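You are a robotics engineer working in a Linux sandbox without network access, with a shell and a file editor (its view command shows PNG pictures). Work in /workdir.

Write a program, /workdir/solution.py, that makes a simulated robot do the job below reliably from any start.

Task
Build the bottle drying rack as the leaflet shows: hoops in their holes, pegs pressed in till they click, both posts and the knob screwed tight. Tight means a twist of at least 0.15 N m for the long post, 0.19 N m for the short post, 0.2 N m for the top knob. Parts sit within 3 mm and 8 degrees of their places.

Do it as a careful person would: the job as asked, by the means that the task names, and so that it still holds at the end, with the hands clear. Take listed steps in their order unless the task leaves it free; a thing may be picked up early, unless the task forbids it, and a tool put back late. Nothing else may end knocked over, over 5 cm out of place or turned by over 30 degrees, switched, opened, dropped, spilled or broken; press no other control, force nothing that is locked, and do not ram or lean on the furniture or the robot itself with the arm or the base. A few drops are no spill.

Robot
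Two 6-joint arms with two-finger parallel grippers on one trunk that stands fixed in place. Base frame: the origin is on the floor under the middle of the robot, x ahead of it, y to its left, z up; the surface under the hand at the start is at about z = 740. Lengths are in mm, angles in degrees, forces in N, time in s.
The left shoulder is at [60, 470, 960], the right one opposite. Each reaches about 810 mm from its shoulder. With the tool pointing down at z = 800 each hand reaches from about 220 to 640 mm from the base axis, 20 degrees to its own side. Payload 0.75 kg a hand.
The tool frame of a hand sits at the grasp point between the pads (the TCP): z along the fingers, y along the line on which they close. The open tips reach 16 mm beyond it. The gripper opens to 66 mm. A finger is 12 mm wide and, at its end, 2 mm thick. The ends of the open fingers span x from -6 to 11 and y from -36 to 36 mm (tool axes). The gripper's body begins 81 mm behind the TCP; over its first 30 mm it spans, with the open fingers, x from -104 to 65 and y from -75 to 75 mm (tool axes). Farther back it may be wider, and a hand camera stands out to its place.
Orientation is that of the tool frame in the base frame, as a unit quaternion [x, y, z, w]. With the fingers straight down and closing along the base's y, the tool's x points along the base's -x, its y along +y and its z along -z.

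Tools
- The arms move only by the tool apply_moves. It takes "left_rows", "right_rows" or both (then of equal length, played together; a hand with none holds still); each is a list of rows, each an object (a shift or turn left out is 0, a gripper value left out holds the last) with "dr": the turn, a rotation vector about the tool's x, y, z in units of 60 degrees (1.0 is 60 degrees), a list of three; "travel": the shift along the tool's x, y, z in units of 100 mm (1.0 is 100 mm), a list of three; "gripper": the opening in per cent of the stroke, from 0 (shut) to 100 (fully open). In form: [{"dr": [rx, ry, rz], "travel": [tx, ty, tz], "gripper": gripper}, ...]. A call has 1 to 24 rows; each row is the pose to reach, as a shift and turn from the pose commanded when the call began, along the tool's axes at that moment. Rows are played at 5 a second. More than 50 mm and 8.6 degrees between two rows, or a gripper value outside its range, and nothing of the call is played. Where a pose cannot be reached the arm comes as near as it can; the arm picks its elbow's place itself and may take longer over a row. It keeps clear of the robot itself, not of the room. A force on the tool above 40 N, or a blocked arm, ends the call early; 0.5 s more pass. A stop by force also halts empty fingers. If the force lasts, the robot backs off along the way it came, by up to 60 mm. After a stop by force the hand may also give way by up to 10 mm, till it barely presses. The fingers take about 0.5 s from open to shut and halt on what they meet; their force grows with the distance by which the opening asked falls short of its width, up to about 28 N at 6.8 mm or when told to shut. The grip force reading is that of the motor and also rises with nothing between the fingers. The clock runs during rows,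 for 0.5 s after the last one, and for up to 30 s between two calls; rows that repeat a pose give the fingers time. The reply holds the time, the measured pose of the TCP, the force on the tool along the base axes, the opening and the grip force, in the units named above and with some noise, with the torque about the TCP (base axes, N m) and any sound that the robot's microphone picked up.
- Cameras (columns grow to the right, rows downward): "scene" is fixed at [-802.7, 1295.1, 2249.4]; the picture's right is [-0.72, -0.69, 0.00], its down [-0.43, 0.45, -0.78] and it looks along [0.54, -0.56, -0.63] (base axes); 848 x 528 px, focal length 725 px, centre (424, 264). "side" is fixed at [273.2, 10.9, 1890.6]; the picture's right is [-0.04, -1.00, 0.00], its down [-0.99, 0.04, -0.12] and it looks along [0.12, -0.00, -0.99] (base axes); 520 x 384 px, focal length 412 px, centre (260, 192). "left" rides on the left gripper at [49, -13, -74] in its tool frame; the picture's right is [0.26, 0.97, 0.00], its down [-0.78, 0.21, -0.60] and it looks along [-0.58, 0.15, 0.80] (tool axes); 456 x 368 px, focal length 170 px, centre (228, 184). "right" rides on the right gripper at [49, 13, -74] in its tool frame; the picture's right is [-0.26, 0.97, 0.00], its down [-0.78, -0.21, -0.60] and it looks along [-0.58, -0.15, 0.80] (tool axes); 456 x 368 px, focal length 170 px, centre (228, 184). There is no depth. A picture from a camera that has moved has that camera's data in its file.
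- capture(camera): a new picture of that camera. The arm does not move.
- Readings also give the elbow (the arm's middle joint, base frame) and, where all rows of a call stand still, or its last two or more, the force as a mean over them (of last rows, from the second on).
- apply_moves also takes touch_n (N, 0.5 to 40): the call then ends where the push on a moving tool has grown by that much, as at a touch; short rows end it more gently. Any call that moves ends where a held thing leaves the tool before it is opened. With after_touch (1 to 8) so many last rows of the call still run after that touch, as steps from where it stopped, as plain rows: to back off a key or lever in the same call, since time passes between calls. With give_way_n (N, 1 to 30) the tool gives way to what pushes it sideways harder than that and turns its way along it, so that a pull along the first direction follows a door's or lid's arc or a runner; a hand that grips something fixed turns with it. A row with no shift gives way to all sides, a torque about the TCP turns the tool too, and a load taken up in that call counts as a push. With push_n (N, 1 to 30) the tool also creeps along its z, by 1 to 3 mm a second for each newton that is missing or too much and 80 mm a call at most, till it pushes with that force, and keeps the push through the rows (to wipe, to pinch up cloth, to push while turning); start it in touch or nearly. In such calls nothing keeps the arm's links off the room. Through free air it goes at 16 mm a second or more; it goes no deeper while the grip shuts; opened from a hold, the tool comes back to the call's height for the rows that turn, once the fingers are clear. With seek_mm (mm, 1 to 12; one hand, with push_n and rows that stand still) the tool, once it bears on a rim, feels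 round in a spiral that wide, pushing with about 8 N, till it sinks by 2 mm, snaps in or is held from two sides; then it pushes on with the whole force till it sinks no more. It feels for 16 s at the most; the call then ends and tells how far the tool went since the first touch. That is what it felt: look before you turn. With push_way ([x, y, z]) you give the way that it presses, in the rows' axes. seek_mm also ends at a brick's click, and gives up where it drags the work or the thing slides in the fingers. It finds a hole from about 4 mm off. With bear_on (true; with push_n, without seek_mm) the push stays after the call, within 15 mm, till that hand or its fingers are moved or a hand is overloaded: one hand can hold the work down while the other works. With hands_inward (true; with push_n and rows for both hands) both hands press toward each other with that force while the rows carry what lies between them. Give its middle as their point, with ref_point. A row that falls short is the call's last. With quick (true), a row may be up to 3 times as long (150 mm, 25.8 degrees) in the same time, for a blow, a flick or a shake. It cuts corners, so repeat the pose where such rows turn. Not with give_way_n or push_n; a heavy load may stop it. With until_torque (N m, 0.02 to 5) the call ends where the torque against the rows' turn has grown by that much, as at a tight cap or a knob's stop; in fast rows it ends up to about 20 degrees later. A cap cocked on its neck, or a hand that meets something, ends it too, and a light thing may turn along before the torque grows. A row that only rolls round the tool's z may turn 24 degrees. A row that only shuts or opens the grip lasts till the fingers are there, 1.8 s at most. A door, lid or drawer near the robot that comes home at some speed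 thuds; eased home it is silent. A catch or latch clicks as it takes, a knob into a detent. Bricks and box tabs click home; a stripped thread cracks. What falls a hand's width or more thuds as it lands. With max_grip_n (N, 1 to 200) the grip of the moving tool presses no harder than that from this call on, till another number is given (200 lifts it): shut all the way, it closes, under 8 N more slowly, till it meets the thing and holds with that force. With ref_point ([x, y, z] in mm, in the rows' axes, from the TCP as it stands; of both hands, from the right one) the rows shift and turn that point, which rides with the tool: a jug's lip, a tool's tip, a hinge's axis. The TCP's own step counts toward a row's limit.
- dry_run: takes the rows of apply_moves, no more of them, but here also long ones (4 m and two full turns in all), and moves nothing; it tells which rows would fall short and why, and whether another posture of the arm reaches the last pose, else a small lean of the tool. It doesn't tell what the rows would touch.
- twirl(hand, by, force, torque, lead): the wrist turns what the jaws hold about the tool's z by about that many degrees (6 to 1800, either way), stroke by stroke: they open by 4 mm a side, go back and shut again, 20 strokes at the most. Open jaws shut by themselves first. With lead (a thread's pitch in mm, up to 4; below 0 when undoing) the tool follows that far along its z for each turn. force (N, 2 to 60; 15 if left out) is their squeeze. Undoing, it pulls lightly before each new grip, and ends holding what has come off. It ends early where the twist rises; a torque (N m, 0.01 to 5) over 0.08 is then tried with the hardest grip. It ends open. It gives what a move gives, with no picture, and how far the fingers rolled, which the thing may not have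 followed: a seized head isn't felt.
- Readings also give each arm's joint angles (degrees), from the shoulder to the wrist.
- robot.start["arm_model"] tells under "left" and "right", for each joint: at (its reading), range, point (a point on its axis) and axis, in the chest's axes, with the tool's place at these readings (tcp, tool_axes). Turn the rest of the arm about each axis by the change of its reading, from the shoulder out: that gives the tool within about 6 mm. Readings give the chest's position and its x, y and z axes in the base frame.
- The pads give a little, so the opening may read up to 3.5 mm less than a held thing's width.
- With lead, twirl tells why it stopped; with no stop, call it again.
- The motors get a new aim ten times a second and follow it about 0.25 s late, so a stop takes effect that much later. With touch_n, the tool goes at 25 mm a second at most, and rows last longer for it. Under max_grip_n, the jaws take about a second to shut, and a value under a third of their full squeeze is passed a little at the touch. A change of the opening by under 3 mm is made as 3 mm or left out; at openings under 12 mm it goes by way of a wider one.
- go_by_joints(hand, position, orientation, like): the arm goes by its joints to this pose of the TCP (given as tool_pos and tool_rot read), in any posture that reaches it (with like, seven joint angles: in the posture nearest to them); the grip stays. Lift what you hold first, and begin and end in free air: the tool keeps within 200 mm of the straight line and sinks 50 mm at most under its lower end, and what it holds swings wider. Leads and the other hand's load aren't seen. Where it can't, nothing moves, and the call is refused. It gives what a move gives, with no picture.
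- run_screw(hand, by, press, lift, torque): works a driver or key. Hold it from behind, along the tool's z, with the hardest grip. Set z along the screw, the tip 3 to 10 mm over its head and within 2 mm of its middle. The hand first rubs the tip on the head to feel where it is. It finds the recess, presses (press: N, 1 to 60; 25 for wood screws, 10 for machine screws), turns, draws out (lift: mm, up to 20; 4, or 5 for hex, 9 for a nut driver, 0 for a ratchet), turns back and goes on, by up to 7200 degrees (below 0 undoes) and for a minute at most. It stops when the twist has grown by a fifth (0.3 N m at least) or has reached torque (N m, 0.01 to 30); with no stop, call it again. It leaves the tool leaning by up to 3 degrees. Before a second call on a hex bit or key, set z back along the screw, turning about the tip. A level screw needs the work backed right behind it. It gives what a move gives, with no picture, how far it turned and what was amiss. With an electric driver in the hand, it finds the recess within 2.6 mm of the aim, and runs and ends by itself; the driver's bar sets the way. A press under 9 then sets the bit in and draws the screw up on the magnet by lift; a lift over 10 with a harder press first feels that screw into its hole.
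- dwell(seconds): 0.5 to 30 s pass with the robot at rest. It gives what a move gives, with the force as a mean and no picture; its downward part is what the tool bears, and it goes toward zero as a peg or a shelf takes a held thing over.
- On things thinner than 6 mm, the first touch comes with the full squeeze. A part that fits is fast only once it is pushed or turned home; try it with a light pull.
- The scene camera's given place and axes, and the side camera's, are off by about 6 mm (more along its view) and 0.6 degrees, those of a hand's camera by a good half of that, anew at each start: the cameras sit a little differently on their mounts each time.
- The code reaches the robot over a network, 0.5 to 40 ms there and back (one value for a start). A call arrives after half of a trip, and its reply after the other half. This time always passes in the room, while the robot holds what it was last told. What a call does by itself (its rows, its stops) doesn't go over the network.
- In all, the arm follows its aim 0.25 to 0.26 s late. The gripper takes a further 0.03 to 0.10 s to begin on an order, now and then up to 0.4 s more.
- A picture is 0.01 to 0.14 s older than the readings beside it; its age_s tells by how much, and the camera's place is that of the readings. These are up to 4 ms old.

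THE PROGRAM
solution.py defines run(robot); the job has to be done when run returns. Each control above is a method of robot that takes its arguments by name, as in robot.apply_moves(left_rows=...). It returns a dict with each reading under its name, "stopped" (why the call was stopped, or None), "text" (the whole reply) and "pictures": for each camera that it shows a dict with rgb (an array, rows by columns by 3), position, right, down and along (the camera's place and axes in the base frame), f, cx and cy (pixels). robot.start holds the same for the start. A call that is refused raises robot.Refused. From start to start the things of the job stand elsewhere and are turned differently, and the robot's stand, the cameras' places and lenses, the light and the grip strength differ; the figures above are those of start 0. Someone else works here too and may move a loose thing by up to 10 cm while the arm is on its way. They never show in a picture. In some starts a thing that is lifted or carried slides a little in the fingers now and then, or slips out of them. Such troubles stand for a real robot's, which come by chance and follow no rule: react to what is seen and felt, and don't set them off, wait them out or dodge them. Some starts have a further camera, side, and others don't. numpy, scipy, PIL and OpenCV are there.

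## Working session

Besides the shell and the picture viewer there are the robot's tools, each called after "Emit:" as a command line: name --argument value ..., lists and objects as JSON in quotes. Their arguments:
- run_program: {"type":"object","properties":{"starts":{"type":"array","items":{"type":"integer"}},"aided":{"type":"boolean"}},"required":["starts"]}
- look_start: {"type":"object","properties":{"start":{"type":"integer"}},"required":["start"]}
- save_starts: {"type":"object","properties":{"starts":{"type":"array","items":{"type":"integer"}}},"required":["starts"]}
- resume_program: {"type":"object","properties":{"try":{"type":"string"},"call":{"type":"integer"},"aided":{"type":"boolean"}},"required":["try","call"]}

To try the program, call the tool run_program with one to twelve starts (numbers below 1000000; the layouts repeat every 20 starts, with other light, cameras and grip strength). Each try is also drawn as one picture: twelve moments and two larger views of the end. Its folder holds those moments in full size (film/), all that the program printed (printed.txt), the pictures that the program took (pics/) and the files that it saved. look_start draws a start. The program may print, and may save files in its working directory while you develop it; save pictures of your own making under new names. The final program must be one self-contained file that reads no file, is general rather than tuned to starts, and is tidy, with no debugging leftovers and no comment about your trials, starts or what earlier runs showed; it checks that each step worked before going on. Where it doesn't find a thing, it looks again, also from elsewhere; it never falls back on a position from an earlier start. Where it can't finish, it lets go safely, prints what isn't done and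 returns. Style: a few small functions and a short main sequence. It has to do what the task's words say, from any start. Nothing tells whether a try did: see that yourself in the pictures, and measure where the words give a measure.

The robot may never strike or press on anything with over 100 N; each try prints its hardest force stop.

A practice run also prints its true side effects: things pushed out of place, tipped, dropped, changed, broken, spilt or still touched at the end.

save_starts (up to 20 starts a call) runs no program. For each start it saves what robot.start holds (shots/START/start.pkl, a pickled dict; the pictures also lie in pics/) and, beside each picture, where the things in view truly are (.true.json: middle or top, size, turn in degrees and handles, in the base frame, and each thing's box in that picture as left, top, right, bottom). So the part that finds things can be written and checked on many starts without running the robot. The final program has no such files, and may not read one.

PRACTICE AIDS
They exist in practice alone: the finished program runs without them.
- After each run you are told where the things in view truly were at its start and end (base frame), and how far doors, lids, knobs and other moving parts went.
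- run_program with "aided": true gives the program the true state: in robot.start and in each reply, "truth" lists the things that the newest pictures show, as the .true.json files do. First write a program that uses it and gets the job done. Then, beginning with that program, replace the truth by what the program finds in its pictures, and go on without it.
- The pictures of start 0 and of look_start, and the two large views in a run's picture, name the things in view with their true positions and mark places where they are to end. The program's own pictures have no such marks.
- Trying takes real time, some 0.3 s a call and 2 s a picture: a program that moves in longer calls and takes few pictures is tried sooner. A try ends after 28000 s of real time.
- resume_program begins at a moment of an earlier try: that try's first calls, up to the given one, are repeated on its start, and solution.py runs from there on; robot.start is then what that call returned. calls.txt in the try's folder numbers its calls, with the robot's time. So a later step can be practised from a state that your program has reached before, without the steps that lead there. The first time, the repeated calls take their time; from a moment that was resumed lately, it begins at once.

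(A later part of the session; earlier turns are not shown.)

```bash
cd /workdir && cat src/60_handling* src/62_survey* src/65_base*
```

```text
# ------------------------------------------------------------------ moving among things

CLEAR = 35.0  # how far the hand stands back from a grip
IN_HAND = (2.5, .5, 2, .7, 4, .7)
SLIPS = [shift(x, 0, z) @ turn(y=angle) for z in (0, 6, 12) for x in (0, 4, -4) for angle in (0, 8, -8, 18, -18)]


def load_skin(arm, opening):
    """The surface of the hand and of what it holds, in the tool frame."""
    held = [carry(inv(arm.grasp), arm.held.skin)] if arm.held else []
    return np.concatenate([hand_skin(opening), *held])


def swing(arm, start, goal):
    """Poses on the way from start to goal by the joints."""
    first, last = arm.posture(start), arm.posture(goal)
    for count in itertools.count(int(abs(last - first).max() / 14) + 1):
        poses = [arm.true_pose(joints) for joints in np.linspace(first, last, count + 1)]
        steps = np.array([to_six(inv(a) @ b) for a, b in zip(poses, poses[1:])])
        if norm(steps[:, :3], axis=1).max() < 32 and norm(steps[:, 3:], axis=1).max() < 6.5:
            return poses[1:]


def raised(arm, pose, height):
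    """The pose lifted to a height, and drawn in or out as far as the arm needs."""
    for reach in sorted(range(-200, 120, 10), key=abs):
        moved = carry(turn(z=arm.heading(pose[:3, 3])), (reach, 0, max(height - pose[2, 3], 0)))
        if arm.reaches(shift(*moved) @ pose, margin=2):
            return shift(*moved) @ pose
    return pose


def travel(bench, arm, goal, gripper=None, low=TABLE):
    """Goes to a pose over the lowest way that keeps clear of everything, the other arm parked."""
    if goal is not arm.home:
        park(bench, bench.left if arm is bench.right else bench.right)
    obstacles, points = bench.obstacles(arm.held), load_skin(arm, max(arm.opening, gripper or 0))[::2]
    start, ways = arm.pose, []

    def room(poses):
        lowest = min(carry(pose, points)[:, 2].min() for pose in poses)
        return min(gap(obstacles, poses, points), lowest - TABLE)

    ends = 0.8 * room([start, goal])
    for height in range(int(max(min(start[2, 3], goal[2, 3]), low)), 1160, 25):
        first, last = raised(arm, start, height), raised(arm, goal, height)
        up, across, down = line(start, first, 20), swing(arm, first, last), line(last, goal, 20)
        spare = min(room(up + down) - min(ends, 10), room(across) - 16)
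        ways.append((spare, up + across + down))
        if spare >= 0:
            break
    spare, poses = max(ways, key=lambda way: way[0])
    if spare < 0 and room(poses) < min(4, ends):
        raise Trouble(f"the {arm.name} arm finds no clear way")
    arm.run(poses, gripper)


def park(bench, arm):
    if norm(arm.pose[:3, 3] - arm.home[:3, 3]) > 30:
        travel(bench, arm, arm.home, low=TABLE + 260)


def glance(bench, arm, thing, earlier=()):
    """Measures a thing in a new picture, which it returns."""
    picture, before = arm.look(), thing.pose
    loose = about(thing, ON_TABLE if thing is bench.base else RESTING)
    if fit([*earlier, picture], bench.scene(), loose, (), (7, 5, 3, 2, 2), STEADY)[thing][0] < 0.45:
        thing.pose = before
        raise Moved(thing)
    return picture


def check_grip(bench, arm, picture):
    """Measures how the held part sits in the fingers, where it may have slid or swung."""
    part, scene, best = arm.held, bench.scene(), (0.3, arm.grasp)
    if not arm.holds(arm.width):
        raise Trouble(f"the {part} has slipped out")
    for slip in SLIPS:
        part.pose = arm.pose @ slip @ inv(arm.grasp)
        share, _ = fit([copy.copy(picture)], scene, {part: (arm.pose, IN_HAND)}, (), (7, 5, 3, 2, 2), STEADY)[part]
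        if share > best[0] + 0.1:
            best = share, inv(part.pose) @ arm.pose
        if share > 0.7:
            break
    arm.grasp = best[1]


# ------------------------------------------------------------------ choosing grips

@functools.cache
def grasps(part, tilts):
    """The hand's poses in a part's axes, each with a cost, the cheapest first."""
    found, own = [], cKDTree(part.skin)
    for (rank, (hold, heading, width)), tilt, flip in itertools.product(enumerate(part.grips), tilts, (0, 180)):
        for back in (0, 5, 10, 13, 16, 18) if tilt > 25 and part.rest else [0]:
            grasp = shift(z=hold) @ downward(heading, tilt, flip) @ shift(-2.5 * (part.period == 90), 0, -back)
            if gap(own, [grasp], hand_skin(width + JAW_ROOM), 3) > 2.5:
                found.append(((min(tilt, 45) / 15) ** 1.5 + flip / 180 + back / 5 + 2 * rank + width / 10, grasp))
    return sorted(found, key=lambda option: option[0])


def turned(part, pose):
    """All the poses in which the part looks as it does in this one."""
    return [pose @ turn(z=angle) for angle in range(0, 360, max(part.period, 15))]


def awkwardness(arm, hand):
    _, _, elbow, twist, pitch, roll = arm.posture(hand)
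    return abs(twist) / 40 + abs(roll) / 120 + 3 * ramp(pitch, 35, 12) + 3 * ramp(elbow, 45, 24)


def surroundings(bench, part, pose):
    """The obstacles round a part that rests in a pose, and the height of the surface under it."""
    ground = bench.ground(carry(pose, part.middle))
    return bench.obstacles(part, over=ground), ground


def way_in(hand):
    """Poses on the hand's way to a grip: down from above, then along its fingers."""
    back = hand @ shift(z=-CLEAR)
    return [hand, hand @ shift(z=-CLEAR / 2), *(shift(z=height) @ back for height in range(0, 120, 20))]


def best_turn(arm, part, pose, grasp, room):
    """The cost and the turn of a resting part for which the hand gets to it best."""
    obstacles, ground = room
    points, options, best = hand_skin(part.width(grasp) + JAW_ROOM), [], (np.inf, None)
    for variant in turned(part, pose):
        hand = variant @ grasp
        if (arm.reaches(hand, 4) and (points @ hand[2, :3]).min() + hand[2, 3] > ground + 1.5
                and arm.reaches(hand @ shift(z=-CLEAR), 1) and arm.reaches(shift(z=CLEAR) @ hand, 1)):
            options.append((awkwardness(arm, hand), variant))
    for cost, variant in sorted(options, key=lambda option: option[0]):
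        if cost < best[0]:
            clear = gap(obstacles, way_in(variant @ grasp), points, 14)
            if clear > 4 and cost + (14 - clear) / 2 < best[0]:
                best = cost + (14 - clear) / 2, variant
    return best


def plan(bench, arm, part, start, goals, tilts):
    """How to take a part from start to the first goal that works: (start, grasp, goal) or None."""
    here = surroundings(bench, part, start)
    grips = [(cost, grasp, functools.cache(functools.partial(best_turn, arm, part, start, grasp, here)))
             for cost, grasp in grasps(part, tilts)]
    for goal in goals:
        best, there = (np.inf, None), surroundings(bench, part, goal)
        for cost, grasp, take in grips:
            if cost < best[0] and cost + take()[0] < best[0]:
                effort, end = best_turn(arm, part, goal, grasp, there)
                if cost + take()[0] + effort < best[0]:
                    best = cost + take()[0] + effort, (take()[1], grasp, end)
        if best[1]:
            return best[1]
    return None


# ------------------------------------------------------------------ taking and putting

def approach(bench, arm, thing, grasp, opening):
    """Brings the open fingers round a thing, measuring it on the way."""
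    travel(bench, arm, thing.pose @ grasp @ shift(z=-CLEAR), opening)
    first = glance(bench, arm, thing)
    arm.glide(thing.pose @ grasp @ shift(z=-20), pace=10)
    glance(bench, arm, thing, [first])
    arm.settle(thing.pose @ grasp, within=2)


def pick(bench, arm, part, grasp):
    approach(bench, arm, part, grasp, part.width(grasp) + JAW_ROOM)
    if lean(part.pose) > 45:
        arm.push(shift(z=-2) @ part.pose @ grasp)
    arm.grip(0)
    if not arm.holds(part.width(grasp)):
        raise Moved(part)
    along_pads = to_six(inv(part.pose @ grasp) @ arm.pose) * (1, 0, 1, 0, 1, 0)
    arm.held, arm.grasp, arm.width = part, grasp @ to_pose(along_pads), part.width(grasp)
    arm.glide(shift(z=25) @ arm.pose, pace=7)


def let_go(arm):
    """Stops pressing, opens the fingers and draws them back."""
    arm.relax()
    if arm.held:
        arm.held.pose, arm.held = arm.pose @ inv(arm.grasp), None
    arm.grip(arm.opening + JAW_ROOM + 1)
    arm.glide(arm.pose @ shift(z=-CLEAR), pace=10)


def free_spots(bench, arm, part):
    """Poses in which a part can stand clear of everything near an arm, the best first."""
    tray = bench.mat if arm is bench.right else bench.insert
    others, spots = cKDTree(bench.obstacles(part, bench.mat, bench.insert).data[:, :2]), []
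    for spot in block(np.arange(bench.area[0] + 70, 600, 20), tray.place[1] + arm.side * np.arange(-60, 240, 20), [0]):
        grounds = {bench.ground(spot + corner) for corner in block((-35, 35), (-35, 35), [0])}
        room = others.query(spot[:2])[0]
        flaws = (len(grounds) > 1) + max(45 + part.girth - room, 0) / 10
        cost = 200 * flaws + abs(norm(spot[:2] - arm.shoulder[:2]) - 440) / 3 - min(room, 110)
        spots.append((cost, spot + max(grounds) * UP))
    chosen = []
    for _, spot in sorted(spots, key=lambda option: option[0]):
        if all(norm(spot - other) > 50 for other in chosen):
            chosen.append(spot)
    return [shift(*spot) for spot in chosen[:5]]


def put_down(bench, arm, pose):
    travel(bench, arm, shift(z=25) @ pose @ arm.grasp)
    check_grip(bench, arm, arm.look())
    arm.settle(shift(z=6) @ pose @ arm.grasp, within=3)
    arm.push(shift(z=-4) @ pose @ arm.grasp)
    let_go(arm)


def lay_down(bench, arm):
    """Lowers the held part, as it hangs under the hand, on to a free spot."""
    spot = free_spots(bench, arm, arm.held)[0]
    hand = spot @ downward(arm.heading(spot[:, 3])) @ shift(z=-load_skin(arm, arm.opening)[:, 2].max())
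    put_down(bench, arm, hand @ inv(arm.grasp))


def bring_near(bench, part):
    """Stands a part near its arm or, if that cannot be done at once, lays it there."""
    arm = bench.arm_for(part)
    if arm is bench.left and lean(part.pose) < 45:
        return False
    spots = free_spots(bench, arm, part)
    lying = [spot @ turn(z=arm.heading(spot[:, 3]) + 180 + angle) @ shift(-part.middle[2], 0, part.rest) @ turn(y=90)
             for angle in (0, 45, -45, 90, -90, 135, -135) for spot in spots[:2] if part.rest]
    for goals, tilts in ((spots * (arm is bench.right), range(0, 75, 8)), (lying, range(50, 155, 10))):
        way = plan(bench, arm, part, part.pose, goals, tilts)
        if way:
            part.pose, grasp, goal = way
            pick(bench, arm, part, grasp)
            put_down(bench, arm, goal)
            return True
    return False


def clear_way(bench):
    """Takes loose parts away from between the trays, where the base has to move."""
    for part in bench.loose():
        if part.pose is not None and bench.arm_for(part) is bench.right and part.place[1] > bench.mat.place[1] + 110:
            bring_near(bench, part)


# ------------------------------------------------------------------ looking round
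# Views are (x, y) looked at, the hand's height and its roll.

SWEEPS = {"right": [(580, -60, 260, 0), (400, -150, 260, 60), (560, -230, 260, -20),
                    (380, -330, 250, 0), (560, -430, 260, -40), (430, -520, 280, -90)],
          "left": [(430, 200, 290, -50), (450, 280, 290, 0), (420, 400, 290, 60)]}
MIDDLE = [(360, 0, 270, -40), (500, 60, 270, 0), (340, 160, 270, 30)]
ELSEWHERE = [(0, 0, 0, 0), (-50, 40, 10, 35), (30, -50, 20, -35)]


def sweep(arm, views):
    pictures = []
    for x, y, height, roll in views:
        arm.glide(view_pose(arm, (x, y, TABLE), height, roll))
        pictures.append(arm.look())
    arm.glide(arm.home)
    return pictures


def locate_parts(bench, pictures):
    """Finds each loose part where it was before or else on its arm's side, on the tower or elsewhere."""
    place_fixtures(bench, pictures)
    x, y, top = (bench.base.pose @ bench.tower_seat())[:3, 3]
    for part in bench.loose():
        if part.pose is not None:
            share, pose = likeness(bench, part, part.pose, pictures)
            part.pose = pose if share > 0.6 else None
    for part in bench.loose():
        arms = sorted(bench.arms, key=lambda arm: arm is not bench.arm_for(part))
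        places = [(arm, bench.half(arm), TABLE + 3) for arm in arms]
        places.insert(1, (arms[0], (x - 12, x + 12, y - 12, y + 12), top))
        for arm, area, floor in places:
            if part.pose is None:
                part.pose = locate(bench, part, [picture for picture in pictures if picture.arm is arm], area, floor)


def survey(bench):
    """Calibrates both arms on the base and finds everything on the table."""
    views, pictures, fingers, bench.base.pose = [], [], {}, None
    for arm in bench.arms:
        arm.offsets, arm.mount = np.zeros(6), to_pose(MOUNTS[arm.name])
        arm.glide(arm.home, gripper=STROKE)
    for arm in bench.arms:
        own = gather_views(arm, bench.base)
        views += own
        own += sweep(arm, SWEEPS[arm.name])
        fingers[arm] = sight_fingers(arm, own)
        pictures += own
    if solve_offsets(views, fingers, [bench.base]) > 0.5:
        raise Trouble("the views of the base do not agree")
    for picture in pictures:
        picture.place()
    bench.area = table_area(pictures)
    locate_parts(bench, pictures)


def look_round(bench, attempt):
    """Finds everything anew, each time from other places."""
    pictures = []
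    for arm, views in ((bench.right, SWEEPS["right"]), (bench.left, MIDDLE + SWEEPS["left"])):
        arm.grip(STROKE)
        pictures += sweep(arm, np.add(views, ELSEWHERE[attempt % len(ELSEWHERE)]))
    locate_base(bench, pictures)
    locate_parts(bench, pictures)


def count_parts(bench):
    for part in bench.loose():
        if part.pose is None:
            raise Trouble(f"no {part} is to be seen")




# ------------------------------------------------------------------ drawing the base within reach
# Places on the table are complex numbers here; the base's pose is (centre, facing).

PIVOT = 175.0  # the radius of gyration of the base's friction
CELL = 4.0
HANDLE_ROOM = 32.0


def flat(points):
    points = np.asarray(points, float)
    return points[..., 0] + 1j * points[..., 1]


def overreach(bench, centre, facing):
    """How far the hoops' slots, the pegs' slots and the stud lie beyond easy reach."""
    def distance(arm, place):
        return abs(centre + facing * place - flat(arm.shoulder))

    hoops = [np.minimum(*(distance(bench.left, flat(slot) + tilt) for tilt in (60j, -60j))) - 570
             for slot in HOOP_SLOTS]
    pegs = [distance(bench.left, flat(slot)) - 635 for slots in PEG_SLOTS.values() for slot in slots]
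    return np.maximum([np.max(hoops, 0), np.max(pegs, 0), 2 * (distance(bench.right, flat(STUD)) - 525)], 0)


def free_space(bench):
    """A function that tells how far the base's outline is from other things and the table's edge."""
    taken = np.ones((400, 250), np.uint8)
    taken[:, :int((bench.area[0] - 4) / CELL)] = 0
    for thing in bench.scene(bench.base, *bench.seated()):
        points = carry(thing.pose, thing.skin)
        cells = np.int32(np.round((points[points[:, 2] < TABLE + 60, :2] + (0, 800)) / CELL))
        if len(cells) and bench.ground(thing.place) < TABLE + FLOOR:
            cv2.fillConvexPoly(taken, cv2.convexHull(cells), 0)
    space = CELL * (cv2.distanceTransform(taken, cv2.DIST_L2, 5) - cv2.distanceTransform(1 - taken, cv2.DIST_L2, 5))
    corners = flat([(1, 1), (-1, 1), (-1, -1), (1, -1)] * np.array(BASE_HALF)) / CELL
    rim = np.concatenate([np.linspace(a, b, int(abs(b - a) / 5), endpoint=False)
                          for a, b in zip(corners, np.roll(corners, 1))])
    table = np.array([np.min([np.roll(space, (-round(at.imag), -round(at.real)), (0, 1)) for at in rim * facing], 0)
                      for facing in np.exp(1j * np.radians(np.arange(0, 180, 2)))])

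    def clearance(centre, facing):
        cells = (centre + 800j) / CELL + (.5 + .5j)
        return table[np.int32(np.round(np.angle(facing, True) / 2)) % 90,
                     np.int32(cells.imag).clip(0, 399), np.int32(cells.real).clip(0, 249)]

    return clearance


def pulled(centre, facing, handle, move):
    """The base's pose after a point of it has been drawn along a straight line."""
    angle = np.angle(facing * handle / move)
    swung = 2 * np.arctan(np.tan(angle / 2) * np.exp(-abs(move * handle) / (PIVOT ** 2 + abs(handle) ** 2)))
    after = facing * np.exp(1j * (swung - angle))
    return centre + move + (facing - after) * handle, after


def free_handles(bench):
    """The empty sockets and the stud or, once all are filled, the sockets of the short pegs."""
    places = [(x, y + 25) for x, y in HOOP_SLOTS[::2]] + [*PEG_SLOTS["orange"], *PEG_SLOTS["green"], STUD]
    seats = [part.seat[:2, 3] for part in bench.seated()]
    return flat([place for place in places if all(norm(seat - place) > 30 for seat in seats)] or PEG_SLOTS["orange"])


def next_pulls(bench, clearance, centre, facing):
    """All the pulls from these poses: (pose's index, handle, move, effort, centre, facing)."""
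    handles = free_handles(bench)[:, None, None]
    moves = np.exp(1j * np.radians(np.arange(0, 360, 15)))[:, None] * np.arange(14, 170, 14)
    centre, facing = centre[:, None, None, None], facing[:, None, None, None]
    before, start = clearance(centre, facing), centre + facing * handles
    reach = np.min([np.maximum(abs(start - flat(arm.shoulder)), abs(start + moves - flat(arm.shoulder)))
                    for arm in bench.arms], 0)
    centre, facing = pulled(centre, facing, handles, moves)
    room = np.minimum.accumulate(clearance(centre, facing), axis=-1)
    effort = 4 + abs(moves) / 100 + 0.4 * np.maximum(20 - room, 0) + np.maximum(reach - 620, 0) / 10
    chosen = node, handle, way, length = np.nonzero((room >= np.minimum(before - 1, 6)) & (reach < 660))
    return node, handles[handle, 0, 0], moves[way, length], effort[chosen], centre[chosen], facing[chosen]


def best_pulls(bench, needs):
    """Searches the chains of pulls. Returns the first pulls (handle, move) that help, best first."""
    clearance, cheapest = free_space(bench), np.full((40, 80, 36), np.inf)
    centre, facing, effort = flat([bench.base.place]), flat([bench.base.pose[:, 0]]), np.zeros(1)
    now, firsts, found = (needs @ overreach(bench, centre, facing))[0], None, {}
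    while len(centre):
        node, handle, move, more, centre, facing = next_pulls(bench, clearance, centre, facing)
        firsts, effort = np.c_[handle, move] if firsts is None else firsts[node], effort[node] + more
        costs = effort + needs @ overreach(bench, centre, facing)
        order = np.argsort(costs)
        for index in order[:1000]:
            if costs[index] < found.get(tuple(firsts[index]), now):
                found[tuple(firsts[index])] = costs[index]
        cells = np.ravel_multi_index(np.int32([centre.real // 24, centre.imag // 24, np.angle(facing, True) // 10]),
                                     cheapest.shape, mode="wrap")
        keep = order[np.unique(cells[order], return_index=True)[1]]
        keep = keep[effort[keep] + 4 < np.minimum(cheapest.flat[cells[keep]], min(found.values(), default=now))]
        cheapest.flat[cells[keep]] = effort[keep]
        centre, facing, effort, firsts = centre[keep], facing[keep], effort[keep], firsts[keep]
    return sorted(found, key=found.get)


def pull_grip(bench, handle, move):
    """The arm and the pose in the base's axes in which it can best make a pull, or None."""
    base, options = bench.base, []
    spot = shift(handle.real, handle.imag, FLOOR + 7)
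    for arm, heading, tilt, flip in itertools.product(bench.arms, range(0, 360, 15),
                                                      (0, 12, 24, 36), (0, 180)):
        grasp = spot @ downward(heading, tilt, flip) @ shift(-3, 0, -12)
        hand = base.pose @ grasp
        ends = [hand, shift(move.real, move.imag) @ hand]
        if (tilt or not flip) and all(arm.reaches(end, 5) and arm.reaches(end @ shift(z=-CLEAR), 2) for end in ends):
            across = abs(np.sin(np.angle(flat(hand[:, 1]) / move)))
            options.append((max(awkwardness(arm, end) for end in ends) + tilt / 15 + 2 * across, arm, grasp))
    after = pulled(flat(base.place), flat(base.pose[:, 0]), handle, move)[1] / flat(base.pose[:, 0])
    swung = base.pose @ spot @ turn(z=-np.angle(after, True)) @ inv(spot)
    points = np.concatenate([base.skin, *(carry(part.seat, part.skin) for part in bench.seated())])
    points = carry(base.pose, points[(norm(points - spot[:3, 3], axis=1) > 14) & (points[:, 2] > RIM + 1)])
    own, others = cKDTree(points), bench.obstacles(base, *bench.seated())
    for _, arm, grasp in sorted(options, key=lambda option: option[0])[:40]:
        hands = way_in(base.pose @ grasp)
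        if (gap(own, hands + [swung @ grasp], hand_skin(HANDLE_ROOM)) > 7 and
                gap(others, [shift(step.real, step.imag) @ hands[0] for step in np.linspace(0, move, 5)],
                    hand_skin(HANDLE_ROOM)) > 12):
            return arm, grasp
    return None


def view_base(bench, arm, roll=0.0):
    travel(bench, arm, view_pose(arm, bench.base.place, 270, roll))
    locate_base(bench, [arm.look()])


def drag(bench, arm, grasp, move):
    """Takes the base by a socket or the stud and draws it along."""
    base = bench.base
    approach(bench, arm, base, grasp, HANDLE_ROOM)
    arm.grip(0)
    if not 4 < arm.opening < 21:
        raise Moved(base)
    start, handle = arm.pose, flat(carry(grasp, (3, 0, 12)))
    goal = shift(move.real, move.imag) @ start
    arm.play(line(start, goal, 7))
    lag = flat(goal[:, 3] - arm.pose[:, 3])
    arm.play(line(goal, shift(lag.real, lag.imag) @ goal, 7))
    centre, facing = pulled(flat(base.place), flat(base.pose[:, 0]), handle, flat(arm.pose[:, 3] - start[:, 3]))
    base.pose = shift(centre.real, centre.imag, TABLE) @ turn(z=np.angle(facing, True))
    let_go(arm)
    view_base(bench, arm)


def arrange(bench, needs):
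    """Draws the base to where the arms reach its hoop slots, peg slots and stud, as far as needed."""
    for pulls in range(16):
        strain = overreach(bench, flat(bench.base.place), flat(bench.base.pose[:, 0]))
        if not strain[np.array(needs) > 0.5].any() or any(arm.held for arm in bench.arms):
            return
        if pulls == 0:
            clear_way(bench)
        for handle, move in best_pulls(bench, needs)[:30]:
            grip = pull_grip(bench, handle, move)
            if grip:
                drag(bench, *grip, move)
                break
        else:
            return
```

```bash
cd /workdir && cat src/70_steps* src/80_main* dev/hooks.py dev/rp.py dev/st.py dev/ed.py dev/off.py dev/rs.py
```

```text
# ------------------------------------------------------------------ putting parts in place

NUDGES = [(0, 0), (0, 0), (1.4, 0), (-1.4, 0), (0, 1.4), (0, -1.4)]
SLANTS = (0, 8, 16, 24, 32, 40, 48, 55)


def over(bench, arm, seat, height):
    """The hand's pose in which the held part is that high over its seat."""
    return shift(z=height) @ bench.base.pose @ seat @ arm.grasp


def clearance(bench, arm, seat):
    """How high the held part's foot is over its seat."""
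    return (arm.pose @ inv(arm.grasp) - bench.base.pose @ seat)[2, 3]


def next_seat(bench, slots):
    """The free slot that is farthest from the left arm."""
    seats = [shift(*slot, FLOOR) for slot in slots if all(norm(part.seat[:2, 3] - slot) > 10 for part in bench.seated())]
    return max(seats, key=lambda seat: norm((bench.base.pose @ seat)[:3, 3] - bench.left.shoulder))


def fetch(bench, parts, seat, tilts):
    """Gets one of these like parts in hand. Returns the arm, and the seat turned to suit its grip."""
    arm, goal = bench.arm_for(parts[0]), bench.base.pose @ seat
    if arm.held:
        goal = best_turn(arm, arm.held, goal, arm.grasp, surroundings(bench, arm.held, goal))[1]
        if goal is None:
            raise Trouble(f"the {arm.held} sits badly in the hand")
        return arm, inv(bench.base.pose) @ goal
    seen = sorted((part for part in parts if part.seat is None and part.pose is not None),
                  key=lambda part: (lean(part.pose) < 45, -norm(part.place - arm.shoulder)))
    if not seen:
        raise Trouble(f"no {parts[0]} is to be seen")
    for _ in range(4):
        for part in seen:
            way = plan(bench, arm, part, part.pose, [goal], tilts)
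            if way:
                part.pose, grasp, goal = way
                seat = inv(bench.base.pose) @ goal
                pick(bench, arm, part, grasp)
                return arm, seat
        if not bring_near(bench, seen[0]):
            break
    raise Trouble(f"there is no way to bring the {parts[0]} to its place")


def pecks(bench, arm, seat, mouth, forces):
    """Tries the held part again and again at the mouth of its seat, which lies that high over it.

    Yields at each push how high the part stays. A hoop is measured beside its sockets, as
    its feet do not show against them.
    """
    aside = 20 * (arm.held in bench.hoops) * np.sign(carry(inv(bench.base.pose @ seat), arm.shoulder)[0])
    for nudge in NUDGES:
        travel(bench, arm, over(bench, arm, seat @ shift(aside), mouth + 20))
        check_grip(bench, arm, glance(bench, arm, bench.base))
        arm.glide(over(bench, arm, seat, mouth + 7), pace=6)
        picture = glance(bench, arm, bench.base)
        if not aside:
            check_grip(bench, arm, picture)
        aim = shift(*nudge) @ over(bench, arm, seat, mouth)
        arm.settle(shift(z=3) @ aim, within=1.2)
        arm.push(shift(z=-3) @ aim)
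        for force in forces:
            arm.press(aim, force)
            yield clearance(bench, arm, seat)
        arm.glide(shift(z=15) @ arm.pose, pace=6)
    raise Trouble(f"the {arm.held} does not go in")


def lower(bench, arm, seat, mouth, forces):
    for height in pecks(bench, arm, seat, mouth, forces):
        if height < mouth - 4:
            return


def misfit(bench, part, seat, pictures):
    """How the pictures show a part shifted and turned from its seat, as a pose, or None if they do not."""
    place = bench.base.pose @ seat
    seen = Thing(part.name, part.shape, place)
    share, length = fit(pictures, bench.scene(part) + [seen], about(seen, (1, 1, 2, 3, 3, 5)), [bench.base],
                        (8, 6, 4, 3, 2, 2), STEADY)[seen]
    return inv(place) @ seen.pose if share > 0.4 and length > 15 else None


def set_on(bench, parts, seat, mouth):
    """Sets a part loosely in its place, lets go and checks that it sits there."""
    arm, seat = fetch(bench, parts, seat, SLANTS)
    part = arm.held
    lower(bench, arm, seat, mouth, (4, 6))
    arm.push(over(bench, arm, seat, -2))
    let_go(arm)
    error = misfit(bench, part, seat, [glance(bench, arm, bench.base)])
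    if error is None or norm(error[:3, 3]) > 5 or lean(error) > 8 or abs(bearing(error[:, 0])) > 4:
        raise Trouble(f"the {part} does not sit in its place")
    part.seat = seat @ turn(z=bearing(error[:, 0]))


def set_hoop(bench):
    arrange(bench, (1, .25, .25))
    set_on(bench, bench.hoops, next_seat(bench, HOOP_SLOTS), PIN)


def pinch(bench, hoop, error):
    """Takes a leaning hoop by its top and stands it upright in its sockets."""
    place = bench.base.pose @ hoop.seat
    room, options = surroundings(bench, hoop, place), []
    for arm, (cost, grasp) in itertools.product(bench.arms, grasps(hoop, SLANTS)):
        effort, variant = best_turn(arm, hoop, place, grasp, room)
        if variant is not None and hoop.width(grasp) < 20:
            options.append((cost + effort, arm, inv(bench.base.pose) @ variant @ grasp))
    if not options:
        raise Trouble("a hoop leans and no hand gets to it")
    _, arm, grasp = min(options, key=lambda option: option[0])
    aside = (hoop.seat @ error - hoop.seat)[:3] @ (inv(hoop.seat) @ grasp)[:, 3]
    approach(bench, arm, bench.base, shift(*aside) @ grasp, hoop.width(inv(hoop.seat) @ grasp) + JAW_ROOM)
    arm.grip(0)
    arm.settle(bench.base.pose @ grasp)
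    let_go(arm)


def straighten_hoops(bench):
    """Looks at the hoops, which have play in their sockets, and pinches those that lean."""
    for _ in range(4):
        middle = carry(bench.base.pose, (*HOOP_SLOTS[1], 0))
        arm, pictures = min(bench.arms, key=lambda arm: norm(middle - arm.shoulder)), []
        for roll in (-40, 40):
            travel(bench, arm, view_pose(arm, middle, 270, roll), STROKE)
            pictures.append(glance(bench, arm, bench.base))
        errors = {hoop: misfit(bench, hoop, hoop.seat, pictures) for hoop in bench.hoops}
        leaning = [hoop for hoop, error in errors.items()
                   if error is not None and abs(carry(error, hoop.middle)[0]) > 2.4]
        if not leaning:
            return
        pinch(bench, leaning[0], errors[leaning[0]])
    raise Trouble("a hoop does not stand upright")


def press_peg(bench, colour):
    """Presses a peg into its socket till it clicks."""
    arrange(bench, (0, 1, .7))
    arm, seat = fetch(bench, bench.pegs[colour], next_seat(bench, PEG_SLOTS[colour]), SLANTS)
    peg, snaps = arm.held, arm.snaps
    lower(bench, arm, seat, PIN, (4, 7, 10))
    for force in range(10, 30, 3):
        arm.press(over(bench, arm, seat, 0), force)
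        if arm.snaps > snaps:
            peg.seat, peg.carrier = seat, bench.base
            return let_go(arm)
    raise Trouble(f"the {peg} does not click")


# ------------------------------------------------------------------ the tower

WRIST = 150.0  # how far the wrist rolls each way
TIGHT = {"long post": 0.15, "short post": 0.19, "top knob": 0.2}  # N m
WRIST_FRICTION = 0.1


def set_crown(bench, crown):
    arrange(bench, (0, 0, 1))
    set_on(bench, [crown], bench.tower_seat(), STUD_LENGTH)
    crown.carrier = bench.base


def start_thread(bench, part):
    """Sets a post or the knob on its stud and turns it, till a light pull no longer lifts it."""
    arrange(bench, (0, 0, 1))
    arm, seat = fetch(bench, [part], bench.tower_seat(), (0,))
    seat = seat @ turn(z=WRIST / 2 + arm.posture(over(bench, arm, seat, 0))[5])
    for _ in pecks(bench, arm, seat, 13 if part is bench.posts[0] else STUD_LENGTH - HUB, (4,)):
        part.seat, foot = seat, shift(*(arm.pose @ inv(arm.grasp))[:3, 3])
        arm.play([shift(z=angle / 180) @ foot @ turn(z=angle) @ inv(foot) @ arm.pose
                  for angle in np.linspace(0, -1.5 * WRIST, 30)], force=2)
        arm.relax()
        height = clearance(bench, arm, seat)
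        arm.play([shift(z=5) @ arm.pose] * 3)
        if clearance(bench, arm, seat) < height + 3:
            arm.play([shift(z=height - clearance(bench, arm, seat)) @ arm.pose] * 2)
            return let_go(arm)
        part.seat = None


def stroke(bench, part):
    """Takes hold of a part on its thread and turns it on. Returns the twist it bears in the end."""
    arm, (hold, _, width) = bench.right, part.grips[0]
    place = carry(bench.base.pose @ part.seat, (0, 0, hold + 1))
    grasp = inv(bench.base.pose) @ shift(*place) @ downward(arm.heading(place))
    travel(bench, arm, bench.base.pose @ grasp @ shift(z=-30), width + JAW_ROOM)
    glance(bench, arm, bench.base)
    arm.roll(-WRIST)
    arm.settle(bench.base.pose @ grasp @ turn(z=-WRIST))
    arm.grip(0)
    if not arm.holds(width):
        part.seat = None
        raise Moved(part)
    twists = [0.0]
    if arm.roll(2 * WRIST - 10, until_torque=0.15):
        while len(twists) < 10 and min(twists[-2:]) < 0.38 and arm.joints[5] < 163:
            arm.move(np.tile([0, 0, 0, 0, 0, 5.0], (3, 1)))
            twists.append(arm.twist)
    let_go(arm)
    arm.roll(-arm.joints[5])
    return np.mean(twists[-2:]) - WRIST_FRICTION


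def screw_on(bench, part):
    """Screws a post or the knob down, stroke by stroke, till it is tight."""
    if part.seat is None:
        start_thread(bench, part)
    twists = []
    while len(twists) < 9 and sum(twist > 0.08 for twist in twists) < 3:
        twists.append(stroke(bench, part))
        if twists[-1] > TIGHT[part.name]:
            break
    else:
        if max(twists) <= 0.08:
            part.seat = None
            raise Trouble(f"the {part} has not taken its thread")
        print(f"Not sure: the fingers slip on the {part} at {max(twists):.2f} N m")
    part.carrier = bench.base


# ------------------------------------------------------------------ the job

ATTEMPTS = 6


def back_off(bench, arm):
    """Gets a hand clear of the work. It keeps a loose part that it still holds."""
    if arm.held and arm.held.seat is None and arm.holds(arm.width):
        arm.relax()
        arm.glide(raised(arm, arm.pose, arm.pose[2, 3] + 30), pace=7)
    elif arm.held or arm.pose[2, 3] < TABLE + 245:
        let_go(arm)
    park(bench, arm)


def recover(bench, attempt):
    """Takes stock after a mishap. A part in hand gets a second try before it is laid down."""
    for arm in sorted(bench.arms, key=lambda arm: arm.pose[2, 3]):
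        back_off(bench, arm)
    for arm in bench.arms:
        if arm.held:
            view_base(bench, arm, ELSEWHERE[attempt % len(ELSEWHERE)][3])
            if attempt % 3:
                return
            lay_down(bench, arm)
            park(bench, arm)
    look_round(bench, attempt - 1)


def persist(bench, step, *details):
    """Does a step, and does it again after each mishap."""
    for attempt in range(ATTEMPTS):
        try:
            if attempt and bench.area:
                recover(bench, attempt)
            return step(bench, *details)
        except Trouble as trouble:
            print(f"{step.__name__}: {trouble}")
    raise Trouble(f"{step.__name__} failed {ATTEMPTS} times")


def stand_down(bench, arm):
    """Leaves a hand empty and clear of the rack."""
    try:
        back_off(bench, arm)
        if arm.held:
            lay_down(bench, arm)
            park(bench, arm)
    except Trouble as trouble:
        print(f"Not parked: {trouble}")


def build(bench):
    persist(bench, survey)
    persist(bench, count_parts)
    for _ in HOOP_SLOTS:
        persist(bench, set_hoop)
    persist(bench, straighten_hoops)
    for colour, slots in PEG_SLOTS.items():
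        for _ in slots:
            persist(bench, press_peg, colour)
    for post, crown in zip(bench.posts, bench.crowns):
        persist(bench, screw_on, post)
        persist(bench, set_crown, crown)
    persist(bench, screw_on, bench.knob)
    persist(bench, straighten_hoops)


def run(robot):
    bench = Bench(robot)
    try:
        build(bench)
    except Trouble as trouble:
        print(f"Not done: {trouble}. Not in place: {[part for part in bench.parts if part.seat is None]}")
    for arm in sorted(bench.arms, key=lambda arm: arm.pose[2, 3]):
        stand_down(bench, arm)
import pickle, time, traceback, sys
np.set_printoptions(precision=1,suppress=True,linewidth=200)
_LOGF=[None]; _R=[None]; _DEPTH=[0]
def log(*a):
    if _LOGF[0] is None: _LOGF[0]=open('log.txt','w')
    r=_R[0]
    print('%4d %5.0f'%(len(r.calls)-1,r.t) if r else '',' '*_DEPTH[0],*a,file=_LOGF[0],flush=True)
class Rec:
    """records calls"""
    def __init__(s,robot):
        s._r=robot; s.start=robot.start; s.Refused=robot.Refused; s.calls=[('start',{},robot.start)]; s.truth=robot.start.get('truth'); s.t=0; s.known={}; _R[0]=s
    def __getattr__(s,n):
        def f(**k):
            r=getattr(s._r,n)(**k); s.calls.append((n,k,r)); s.t=r.get('t',s.t)
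            if r.get('truth'): s.truth=r['truth']
            h=[l for l in r.get('text','').split('\n') if 'heard' in l]
            if h or r.get('stopped'): log('!!',h,r.get('stopped'))
            return r
        return f
    def save(s): pickle.dump(s.calls,open('log.pkl','wb'))
def xyw(pose): return np.r_[pose[:3,3],bearing(pose[:,0]),lean(pose)]
def _spy(name,before=None,after=None,cls=None):
    f=getattr(cls,name) if cls else globals()[name]
    def g(*a,**k):
        t0=time.process_time()
        if before: m=before(*a,**k); m is None or log(name,m)
        _DEPTH[0]+=1
        try: r=f(*a,**k)
        except Trouble as e:
            _DEPTH[0]-=1
            if not hasattr(e,'told'): e.told=1; log('TROUBLE in',name,e)
            raise
        _DEPTH[0]-=1
        if after:
            m=after(r,*a,**k); dt=time.process_time()-t0
            m is None or log(name,'->',m,'cpu%.0f'%dt if dt>4 else '')
        return r
    g.__name__=name
    if cls: setattr(cls,name,g)
    else: globals()[name]=g
def _tr(name): return [(t['centre'],t['yaw'],t['tilt']) for t in (_R[0].truth or []) if name.split()[-1] in t['name'] and name.split()[0] in t['name']]
def _near(bench,part):
    c=[t for t in _tr(part.name)]
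    return min(c,key=lambda t:norm(np.subtract(t[0][:2],part.place[:2]))) if c and part.pose is not None else c
def _st(a): return 'F %s T %.2f open %.1f'%(a.force,a.twist,a.opening)
_fit=fit; _last={'fit':''}
def fit(pictures,scene,loose,*a,**k):
    b={t:t.pose for t in loose}; r=_fit(pictures,scene,loose,*a,**k)
    _last['fit']=' '.join('%s %.2f/%d d%s'%(t.name,*r[t],np.r_[t.pose[:3,3]-b[t][:3,3],norm(to_six(inv(b[t])@t.pose)[3:])]) for t in loose)
    return r
_glance=glance
def glance(*a,**k):
    try: return _glance(*a,**k)
    finally: log('glance',_last.get('fit'))
_seat={}
def _err(a):
    if not a.held or 'seat' not in _seat: return ''
    return 'foot %s'%((a.pose@inv(a.grasp))[:3,3]-(_seat['bench'].base.pose@_seat['seat'])[:3,3])
def _pk(bench,arm,seat,*a): _seat.update(bench=bench,seat=seat); return arm.held.name
def snap(B):
    T=[B.base,B.leaflet,B.mat,B.insert,*B.parts]
    return dict(poses=[t.pose for t in T],seats=[p.seat for p in B.parts],area=B.area,arms={a.name:(a.offsets,a.mount,a.cast,B.parts.index(a.held) if a.held else None,a.grasp) for a in (B.left,B.right)})
_S={}; _B=[None]
_spy('__init__',lambda b,r:_B.__setitem__(0,b),None,Bench)
_spy('look',lambda a:_S.__setitem__(len(_R[0].calls),snap(_B[0])),None,Arm)
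_spy('locate_parts',None,lambda r,b,P:'%s base %s'%([(p.name,None if p.pose is None else xyw(p.pose).round()) for p in b.loose() if p.pose is None or lean(p.pose)>10],xyw(b.base.pose)))
_spy('best_pulls',None,lambda r,b,n:(n,xyw(b.base.pose),overreach(b,flat(b.base.place),flat(b.base.pose[:,0])),len(r)))
_spy('drag',lambda b,a,g,m:(a.name,carry(g,(3,0,12)),np.round(m),'tilt %.0f'%(180-lean(g))),lambda r,b,a,g,m:(xyw(b.base.pose),_last['fit'],_tr('rack base')))
_spy('pick',lambda b,a,p,g:(p.name,xyw(p.pose),'tilt %.0f'%(180-lean(g))),lambda r,b,a,p,g:_st(a))
_spy('pecks',_pk)
def _crowns():
    b=_tr('rack base')
    return b and [(n[0],wrap(t[1]-b[0][1],90)) for n in('yellow crown','blue crown') for t in _tr(n) if t[0][2]>860]
def _hoops(): return [t[2] for t in _tr('hoop')]
_spy('misfit',None,lambda r,b,p,s,P:(p.name,s[0,3],None if r is None else (to_six(r),'mid %.1f'%carry(r,p.middle)[0]),_last['fit'].split()[-5 if 0 else len(p.name.split())],_hoops() if 'hoop' in p.name else _crowns()))
_spy('pinch',lambda b,h,e:h.seat[0,3])
_spy('let_go',lambda a:(_err(a),_st(a)) if a.held and a.held.seat is not None else None)
_spy('play',None,lambda r,a,P,*x,**k:(_err(a),_st(a)) if a.held and a.held.seat is not None else None,Arm)
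_spy('move',None,lambda r,a,S,*x,**k:'step q6 %.0f '%a.joints[5]+_st(a) if len(S)==3 and S[0][5]==5 else None,Arm)
_spy('stroke',None,lambda r,b,p:'%.2f'%r)
_spy('push',lambda a,g:_err(a),lambda r,a,g:_err(a)+_st(a),Arm)
_spy('press',None,lambda r,a,g,f:'%g '%f+_err(a)+_st(a),Arm)
_spy('check_grip',None,lambda r,b,a,p:(_last['fit'],'truth',_near(b,a.held)))
_spy('put_down',lambda b,a,p:xyw(p),lambda r,b,a,p:'done')
_spy('roll',None,lambda r,a,ang,*x,**k:'%.0f %s q6 %.0f '%(ang,r,a.joints[5])+_err(a)+_st(a) if k else None,Arm)
_spy('travel'); _spy('plan',None,lambda r,*a:'none' if r is None else None)
_spy('recover',lambda b,n:n,lambda r,b,n:'ok')
_spy('screw_on',lambda b,p:p.name,lambda r,b,p:(_B[0].right.look() and _tr(p.name),_crowns(),_tr('rack base')))
for _n in ('set_hoop','press_peg','set_crown','start_thread','survey','count_parts','straighten_hoops'): _spy(_n,None,lambda r,*a:'ok')
_run=run
def run(robot):
    robot=Rec(robot)
    try: _run(robot); log('END')
    except Exception: log(traceback.format_exc()); print('CRASH')
    finally: robot.save(); pickle.dump(_S,open('snaps.pkl','wb'))
"""replays a run with its own code and keeps the state at each capture; state(run, call) gives it in today's lib"""
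from off import *
import os,types
def path(run): return glob.glob(f'/workdir/runs/{run}')[0]
_C={}
def calls(run):
    if run not in _C: _C.clear(); _C[run]=pickle.load(open(path(run)+'/log.pkl','rb'))
    return _C[run]
def snap(B):
    T=[B.base,B.leaflet,B.mat,B.insert,*B.parts]
    return dict(poses=[t.pose for t in T],seats=[p.seat for p in B.parts],area=B.area,arms={a.name:(a.offsets,a.mount,a.cast,B.parts.index(a.held) if a.held else None,a.grasp) for a in (B.left,B.right)})
def snaps(run):
    f=path(run)+'/snaps.pkl'
    if not os.path.exists(f):
        C=calls(run); M=types.ModuleType('m'); os.chdir('/tmp'); exec(open(path(run)+'/solution.py').read(),M.__dict__); S={}; box=[]
        init=M.Bench.__init__
        def keep(s,r): init(s,r); box.append(s)
        M.Bench.__init__=keep; M.Rec.save=lambda s:None
        class R:
            start=C[0][2]; Refused=KeyError; i=0
            def __getattr__(s,n):
                def g(**k):
                    s.i+=1; assert C[s.i][0]==n
                    if n=='capture': S[s.i]=snap(box[0])
                    return C[s.i][2]
                return g
        M.run(R()); pickle.dump(S,open(f,'wb'))
    return pickle.load(open(f,'rb'))
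def state(run,i):
    C=calls(run); s=snaps(run)[i]
    class R: start=C[0][2]
    B=Bench(R); B.area=s['area']
    for t,p in zip([B.base,B.leaflet,B.mat,B.insert,*B.parts],s['poses']): t.pose=p
    for p,seat in zip(B.parts,s['seats']):
        if seat is not None: p.seat=seat; p.carrier=p if p in B.hoops else B.base
    for a in B.arms:
        a.offsets,a.mount,a.cast,h,a.grasp=s['arms'][a.name]; a.held=None if h is None else B.parts[h]; a.width=a.held and a.held.width(a.grasp); a.read(next(c[2] for c in C[i::-1] if a.name+'_tool_pos' in c[2]))
    a=B.left if C[i][1]['camera']=='left' else B.right
    p=Picture(C[i][2]['pictures'][a.name],a); p.n=i; p.truth=C[i][2].get('truth')
    return B,a,p
import sys,re,glob
for f in sorted(glob.glob(f'/workdir/runs/{sys.argv[1]}_*/log.txt'),key=lambda f:int(re.findall(r'start(\d+)',f)[0])):
    out=[]; n=0; name=''; fo=''; last=''; tw=[]; prev=''
    for l in open(f):
        w=l.split()
        if w and w[0]=='Traceback': out.append('CRASH')
        if len(w)<3: continue
        if w[2]=='pecks': name=w[3][0]+(w[4][0] if len(w)>4 and w[3] in('long','short','top') else ''); n=0; fo=''
        if w[2]=='push' and len(w)>3 and w[3]!='->' and name and float(re.findall(r'[-\d.]+',l.split('foot')[1])[2] if 'foot' in l else 0)>(10.5 if name not in 'yb' else 23.5): n+=1
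        if w[2]=='!!' and 'snap' in l: fo='?'
        elif w[2]=='!!' and 'torque' not in l and 'twist' not in l: out.append('{%s %s}'%(w[0],' '.join(w[3:]).replace('stopped in row','').replace('; the commanded pose is now the measured one','')[:70]))
        elif w[2]=='press' and fo=='?': fo='@'+w[4]
        if w[2] in('set_hoop','press_peg','set_crown','start_thread') and w[3]=='->': out.append(f'{name}{n if n!=1 else ""}{fo}'); name=''
        if w[2]=='screw_on' and w[3]!='->': tw=[]
        if w[2]=='stroke': tw.append(w[4])
        if w[2]=='screw_on' and w[3]=='->': out.append('(%d:%s %s)'%(len(tw),','.join(t for t in tw if t[0]!='-'),''.join('%s%.0f'%(a,float(b)) for a,b in re.findall(r"\('([yb])', ([-\d.]+)\)",l))))
        if w[2]=='drag' and w[3]!='->': out.append('D')
        if w[2]=='pinch': out.append('PINCH')
        if w[2]=='SABOTAGE': out.append('<%s>'%' '.join(w[3:]))
        if w[2]=='put_down' and w[3]!='->': out.append('P')
        if w[2]=='TROUBLE': out.append('[%s %s]'%(w[0],' '.join(w[4:])[:60]))
        if w[2] in('END','Traceback'): out.append(w[2])
        if w[0].isdigit(): last=' '.join(w[:2])
    print(re.findall(r'start(\d+)',f)[0].rjust(3),' '.join(out).replace('D D','DD').replace('D D','DD'),'|',last)
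def sub(f,a,b,n=1):
    f='/workdir/'+f; s=open(f).read(); assert s.count(a)>=1,(f,a); open(f,'w').write(s.replace(a,b) if n==0 else s.replace(a,b,n))
def cut(f,a,b,new):
    f='/workdir/'+f; s=open(f).read(); i=s.index(a); j=s.index(b,i+1) if b else len(s); open(f,'w').write(s[:i]+new+s[j:])
G,SH,V,SE,A,CA,W,H,SU,B,ST,M=['src/%s.py'%n for n in '10_geometry 20_shapes 30_vision 35_search 40_arm 45_calibration 50_world 60_handling 62_survey 65_base 70_steps 80_main'.split()]
"""offline helpers"""
import sys,pickle,time,glob; sys.path.insert(0,'/workdir/dev')
from lib import *
import lib
np.set_printoptions(precision=1,suppress=True,linewidth=200)
def load(run):
    C=pickle.load(open(glob.glob(f'/workdir/runs/{run}*/log.pkl')[0] if not run.endswith('.pkl') else run,'rb'))
    class R: start=C[0][2]
    global B; B=lib.B=Bench(R); A={'left':B.left,'right':B.right}; P=[]; truth={}
    for i,(n,k,r) in enumerate(C):
        if 'left_tool_pos' in r:
            for a in A.values(): a.read(r)
        if n=='capture' and k['camera'] in A:
            a=A[k['camera']]; p=Picture(r['pictures'][a.name],a); p.n=i; p.truth=r.get('truth'); P.append(p)
    return C,A,P
def draw(p,scene,k=2,edges=False):
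    im=cv2.resize(p.rgb.astype(np.uint8),None,fx=k,fy=k,interpolation=cv2.INTER_CUBIC)
    for (t,c),(pts,pl,nr) in outline(p,scene,set(scene)).items():
        miss,clear=find_edges(p,c,pl,nr,2)
        for q,m,cl in zip(pl,miss,clear):
            cv2.circle(im,tuple(np.round(((q+.5)*k-.5)*16).astype(int)),10,(255,0,255) if cl and abs(m)<1 else (255,0,0),-1,cv2.LINE_AA,4)
    cs,_=cv2.findContours(cv2.resize(p.blind.astype(np.uint8),None,fx=k,fy=k,interpolation=cv2.INTER_NEAREST),cv2.RETR_LIST,cv2.CHAIN_APPROX_NONE)
    cv2.drawContours(im,cs,-1,(0,255,255),1)
    cv2.putText(im,str(getattr(p,'n','')),(3,14),0,.5,(255,255,0),1)
    return im
def show(ims,cols=3,name='a'):
    h=max(i.shape[0] for i in ims); w=max(i.shape[1] for i in ims)
    M=np.zeros((h*((len(ims)+cols-1)//cols),w*min(cols,len(ims)),3),np.uint8)
    for i,im in enumerate(ims):
        if im.ndim==2: im=np.repeat((np.clip(im,0,1)*255).astype(np.uint8)[...,None],3,2)
        M[(i//cols)*h:(i//cols)*h+im.shape[0],(i%cols)*w:(i%cols)*w+im.shape[1]]=im
    cv2.imwrite(f'/workdir/view/{name}.png',M[...,::-1])
def xyw(pose): return np.r_[pose[:3,3],bearing(pose[:,0]),lean(pose)]
def calibrated(run):
    C,A,P=load(run); base=B.base; views=[]
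    for p in P:
        if sum(v.arm is p.arm for v in views)<6 and sight_base(p,base) is not None: views.append(p)
    B.fingers={a:sight_fingers(a,[p for p in views if p.arm is a]) for a in A.values()}
    solve_offsets(views,B.fingers,[base])
    for p in P: p.place()
    return C,A,P,base
def truths(C,name): return [t for t in C[0][2]['truth'] if t['name']==name]
def crop(p,pt,r=40,k=3,im=None):
    u=p.project(np.array(pt,float)); im=p.rgb if im is None else im
    return cv2.resize(cv2.getRectSubPix(im.astype(np.float32),(2*r,2*r),(float(u[0]),float(u[1]))),None,fx=k,fy=k,interpolation=cv2.INTER_CUBIC).clip(0,255).astype(np.uint8)
def visible(p,pt):
    s=carry(inv(p.pose),pt); u=p.pixels(s)
    return s[2]>30 and (abs(u-p.centre)<p.centre-8).all() and not p.blind[int(u[1]),int(u[0])]
"""rs.py RUN CALL test.py : builds solution.py that restores the state of RUN at CALL and runs resumed(bench) of test.py"""
import sys,pickle,base64,glob,subprocess
run,call,test=sys.argv[1],int(sys.argv[2]),sys.argv[3]
d='/workdir/runs/'+run
C=pickle.load(open(d+'/log.pkl','rb')); S=pickle.load(open(d+'/snaps.pkl','rb'))
k=max(i for i in S if i<=call); print('snapshot',k)
start={a:b for a,b in C[0][2].items() if a not in('pictures','truth','text')}
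last={a:b for a,b in next(c[2] for c in C[call::-1] if 'left_tool_pos' in c[2]).items() if a not in('pictures','truth','text')}
blob=base64.b64encode(pickle.dumps((start,last,S[k]))).decode()
open('/tmp/_t.py','w').write(f'''
import base64
_start,_lastr,_s=pickle.loads(base64.b64decode("{blob}"))
def _run(robot):
    robot.start=_start
    B=Bench(robot); B.area=_s['area']
    for t,p in zip([B.base,B.leaflet,B.mat,B.insert,*B.parts],_s['poses']): t.pose=p
    for p,seat in zip(B.parts,_s['seats']):
        if seat is not None: p.seat=seat; p.carrier=p if p in B.hoops else B.base
    for a in B.arms:
        a.offsets,a.mount,a.cast,h,a.grasp=_s['arms'][a.name]; a.held=None if h is None else B.parts[h]; a.width=a.held and a.held.width(a.grasp)
        a.read(_lastr); a.command=a.joints+a.sag(a.joints)
    resumed(B)
'''+open(test).read())
subprocess.run(['python3','/workdir/dev/build.py','/tmp/_t.py'])
```

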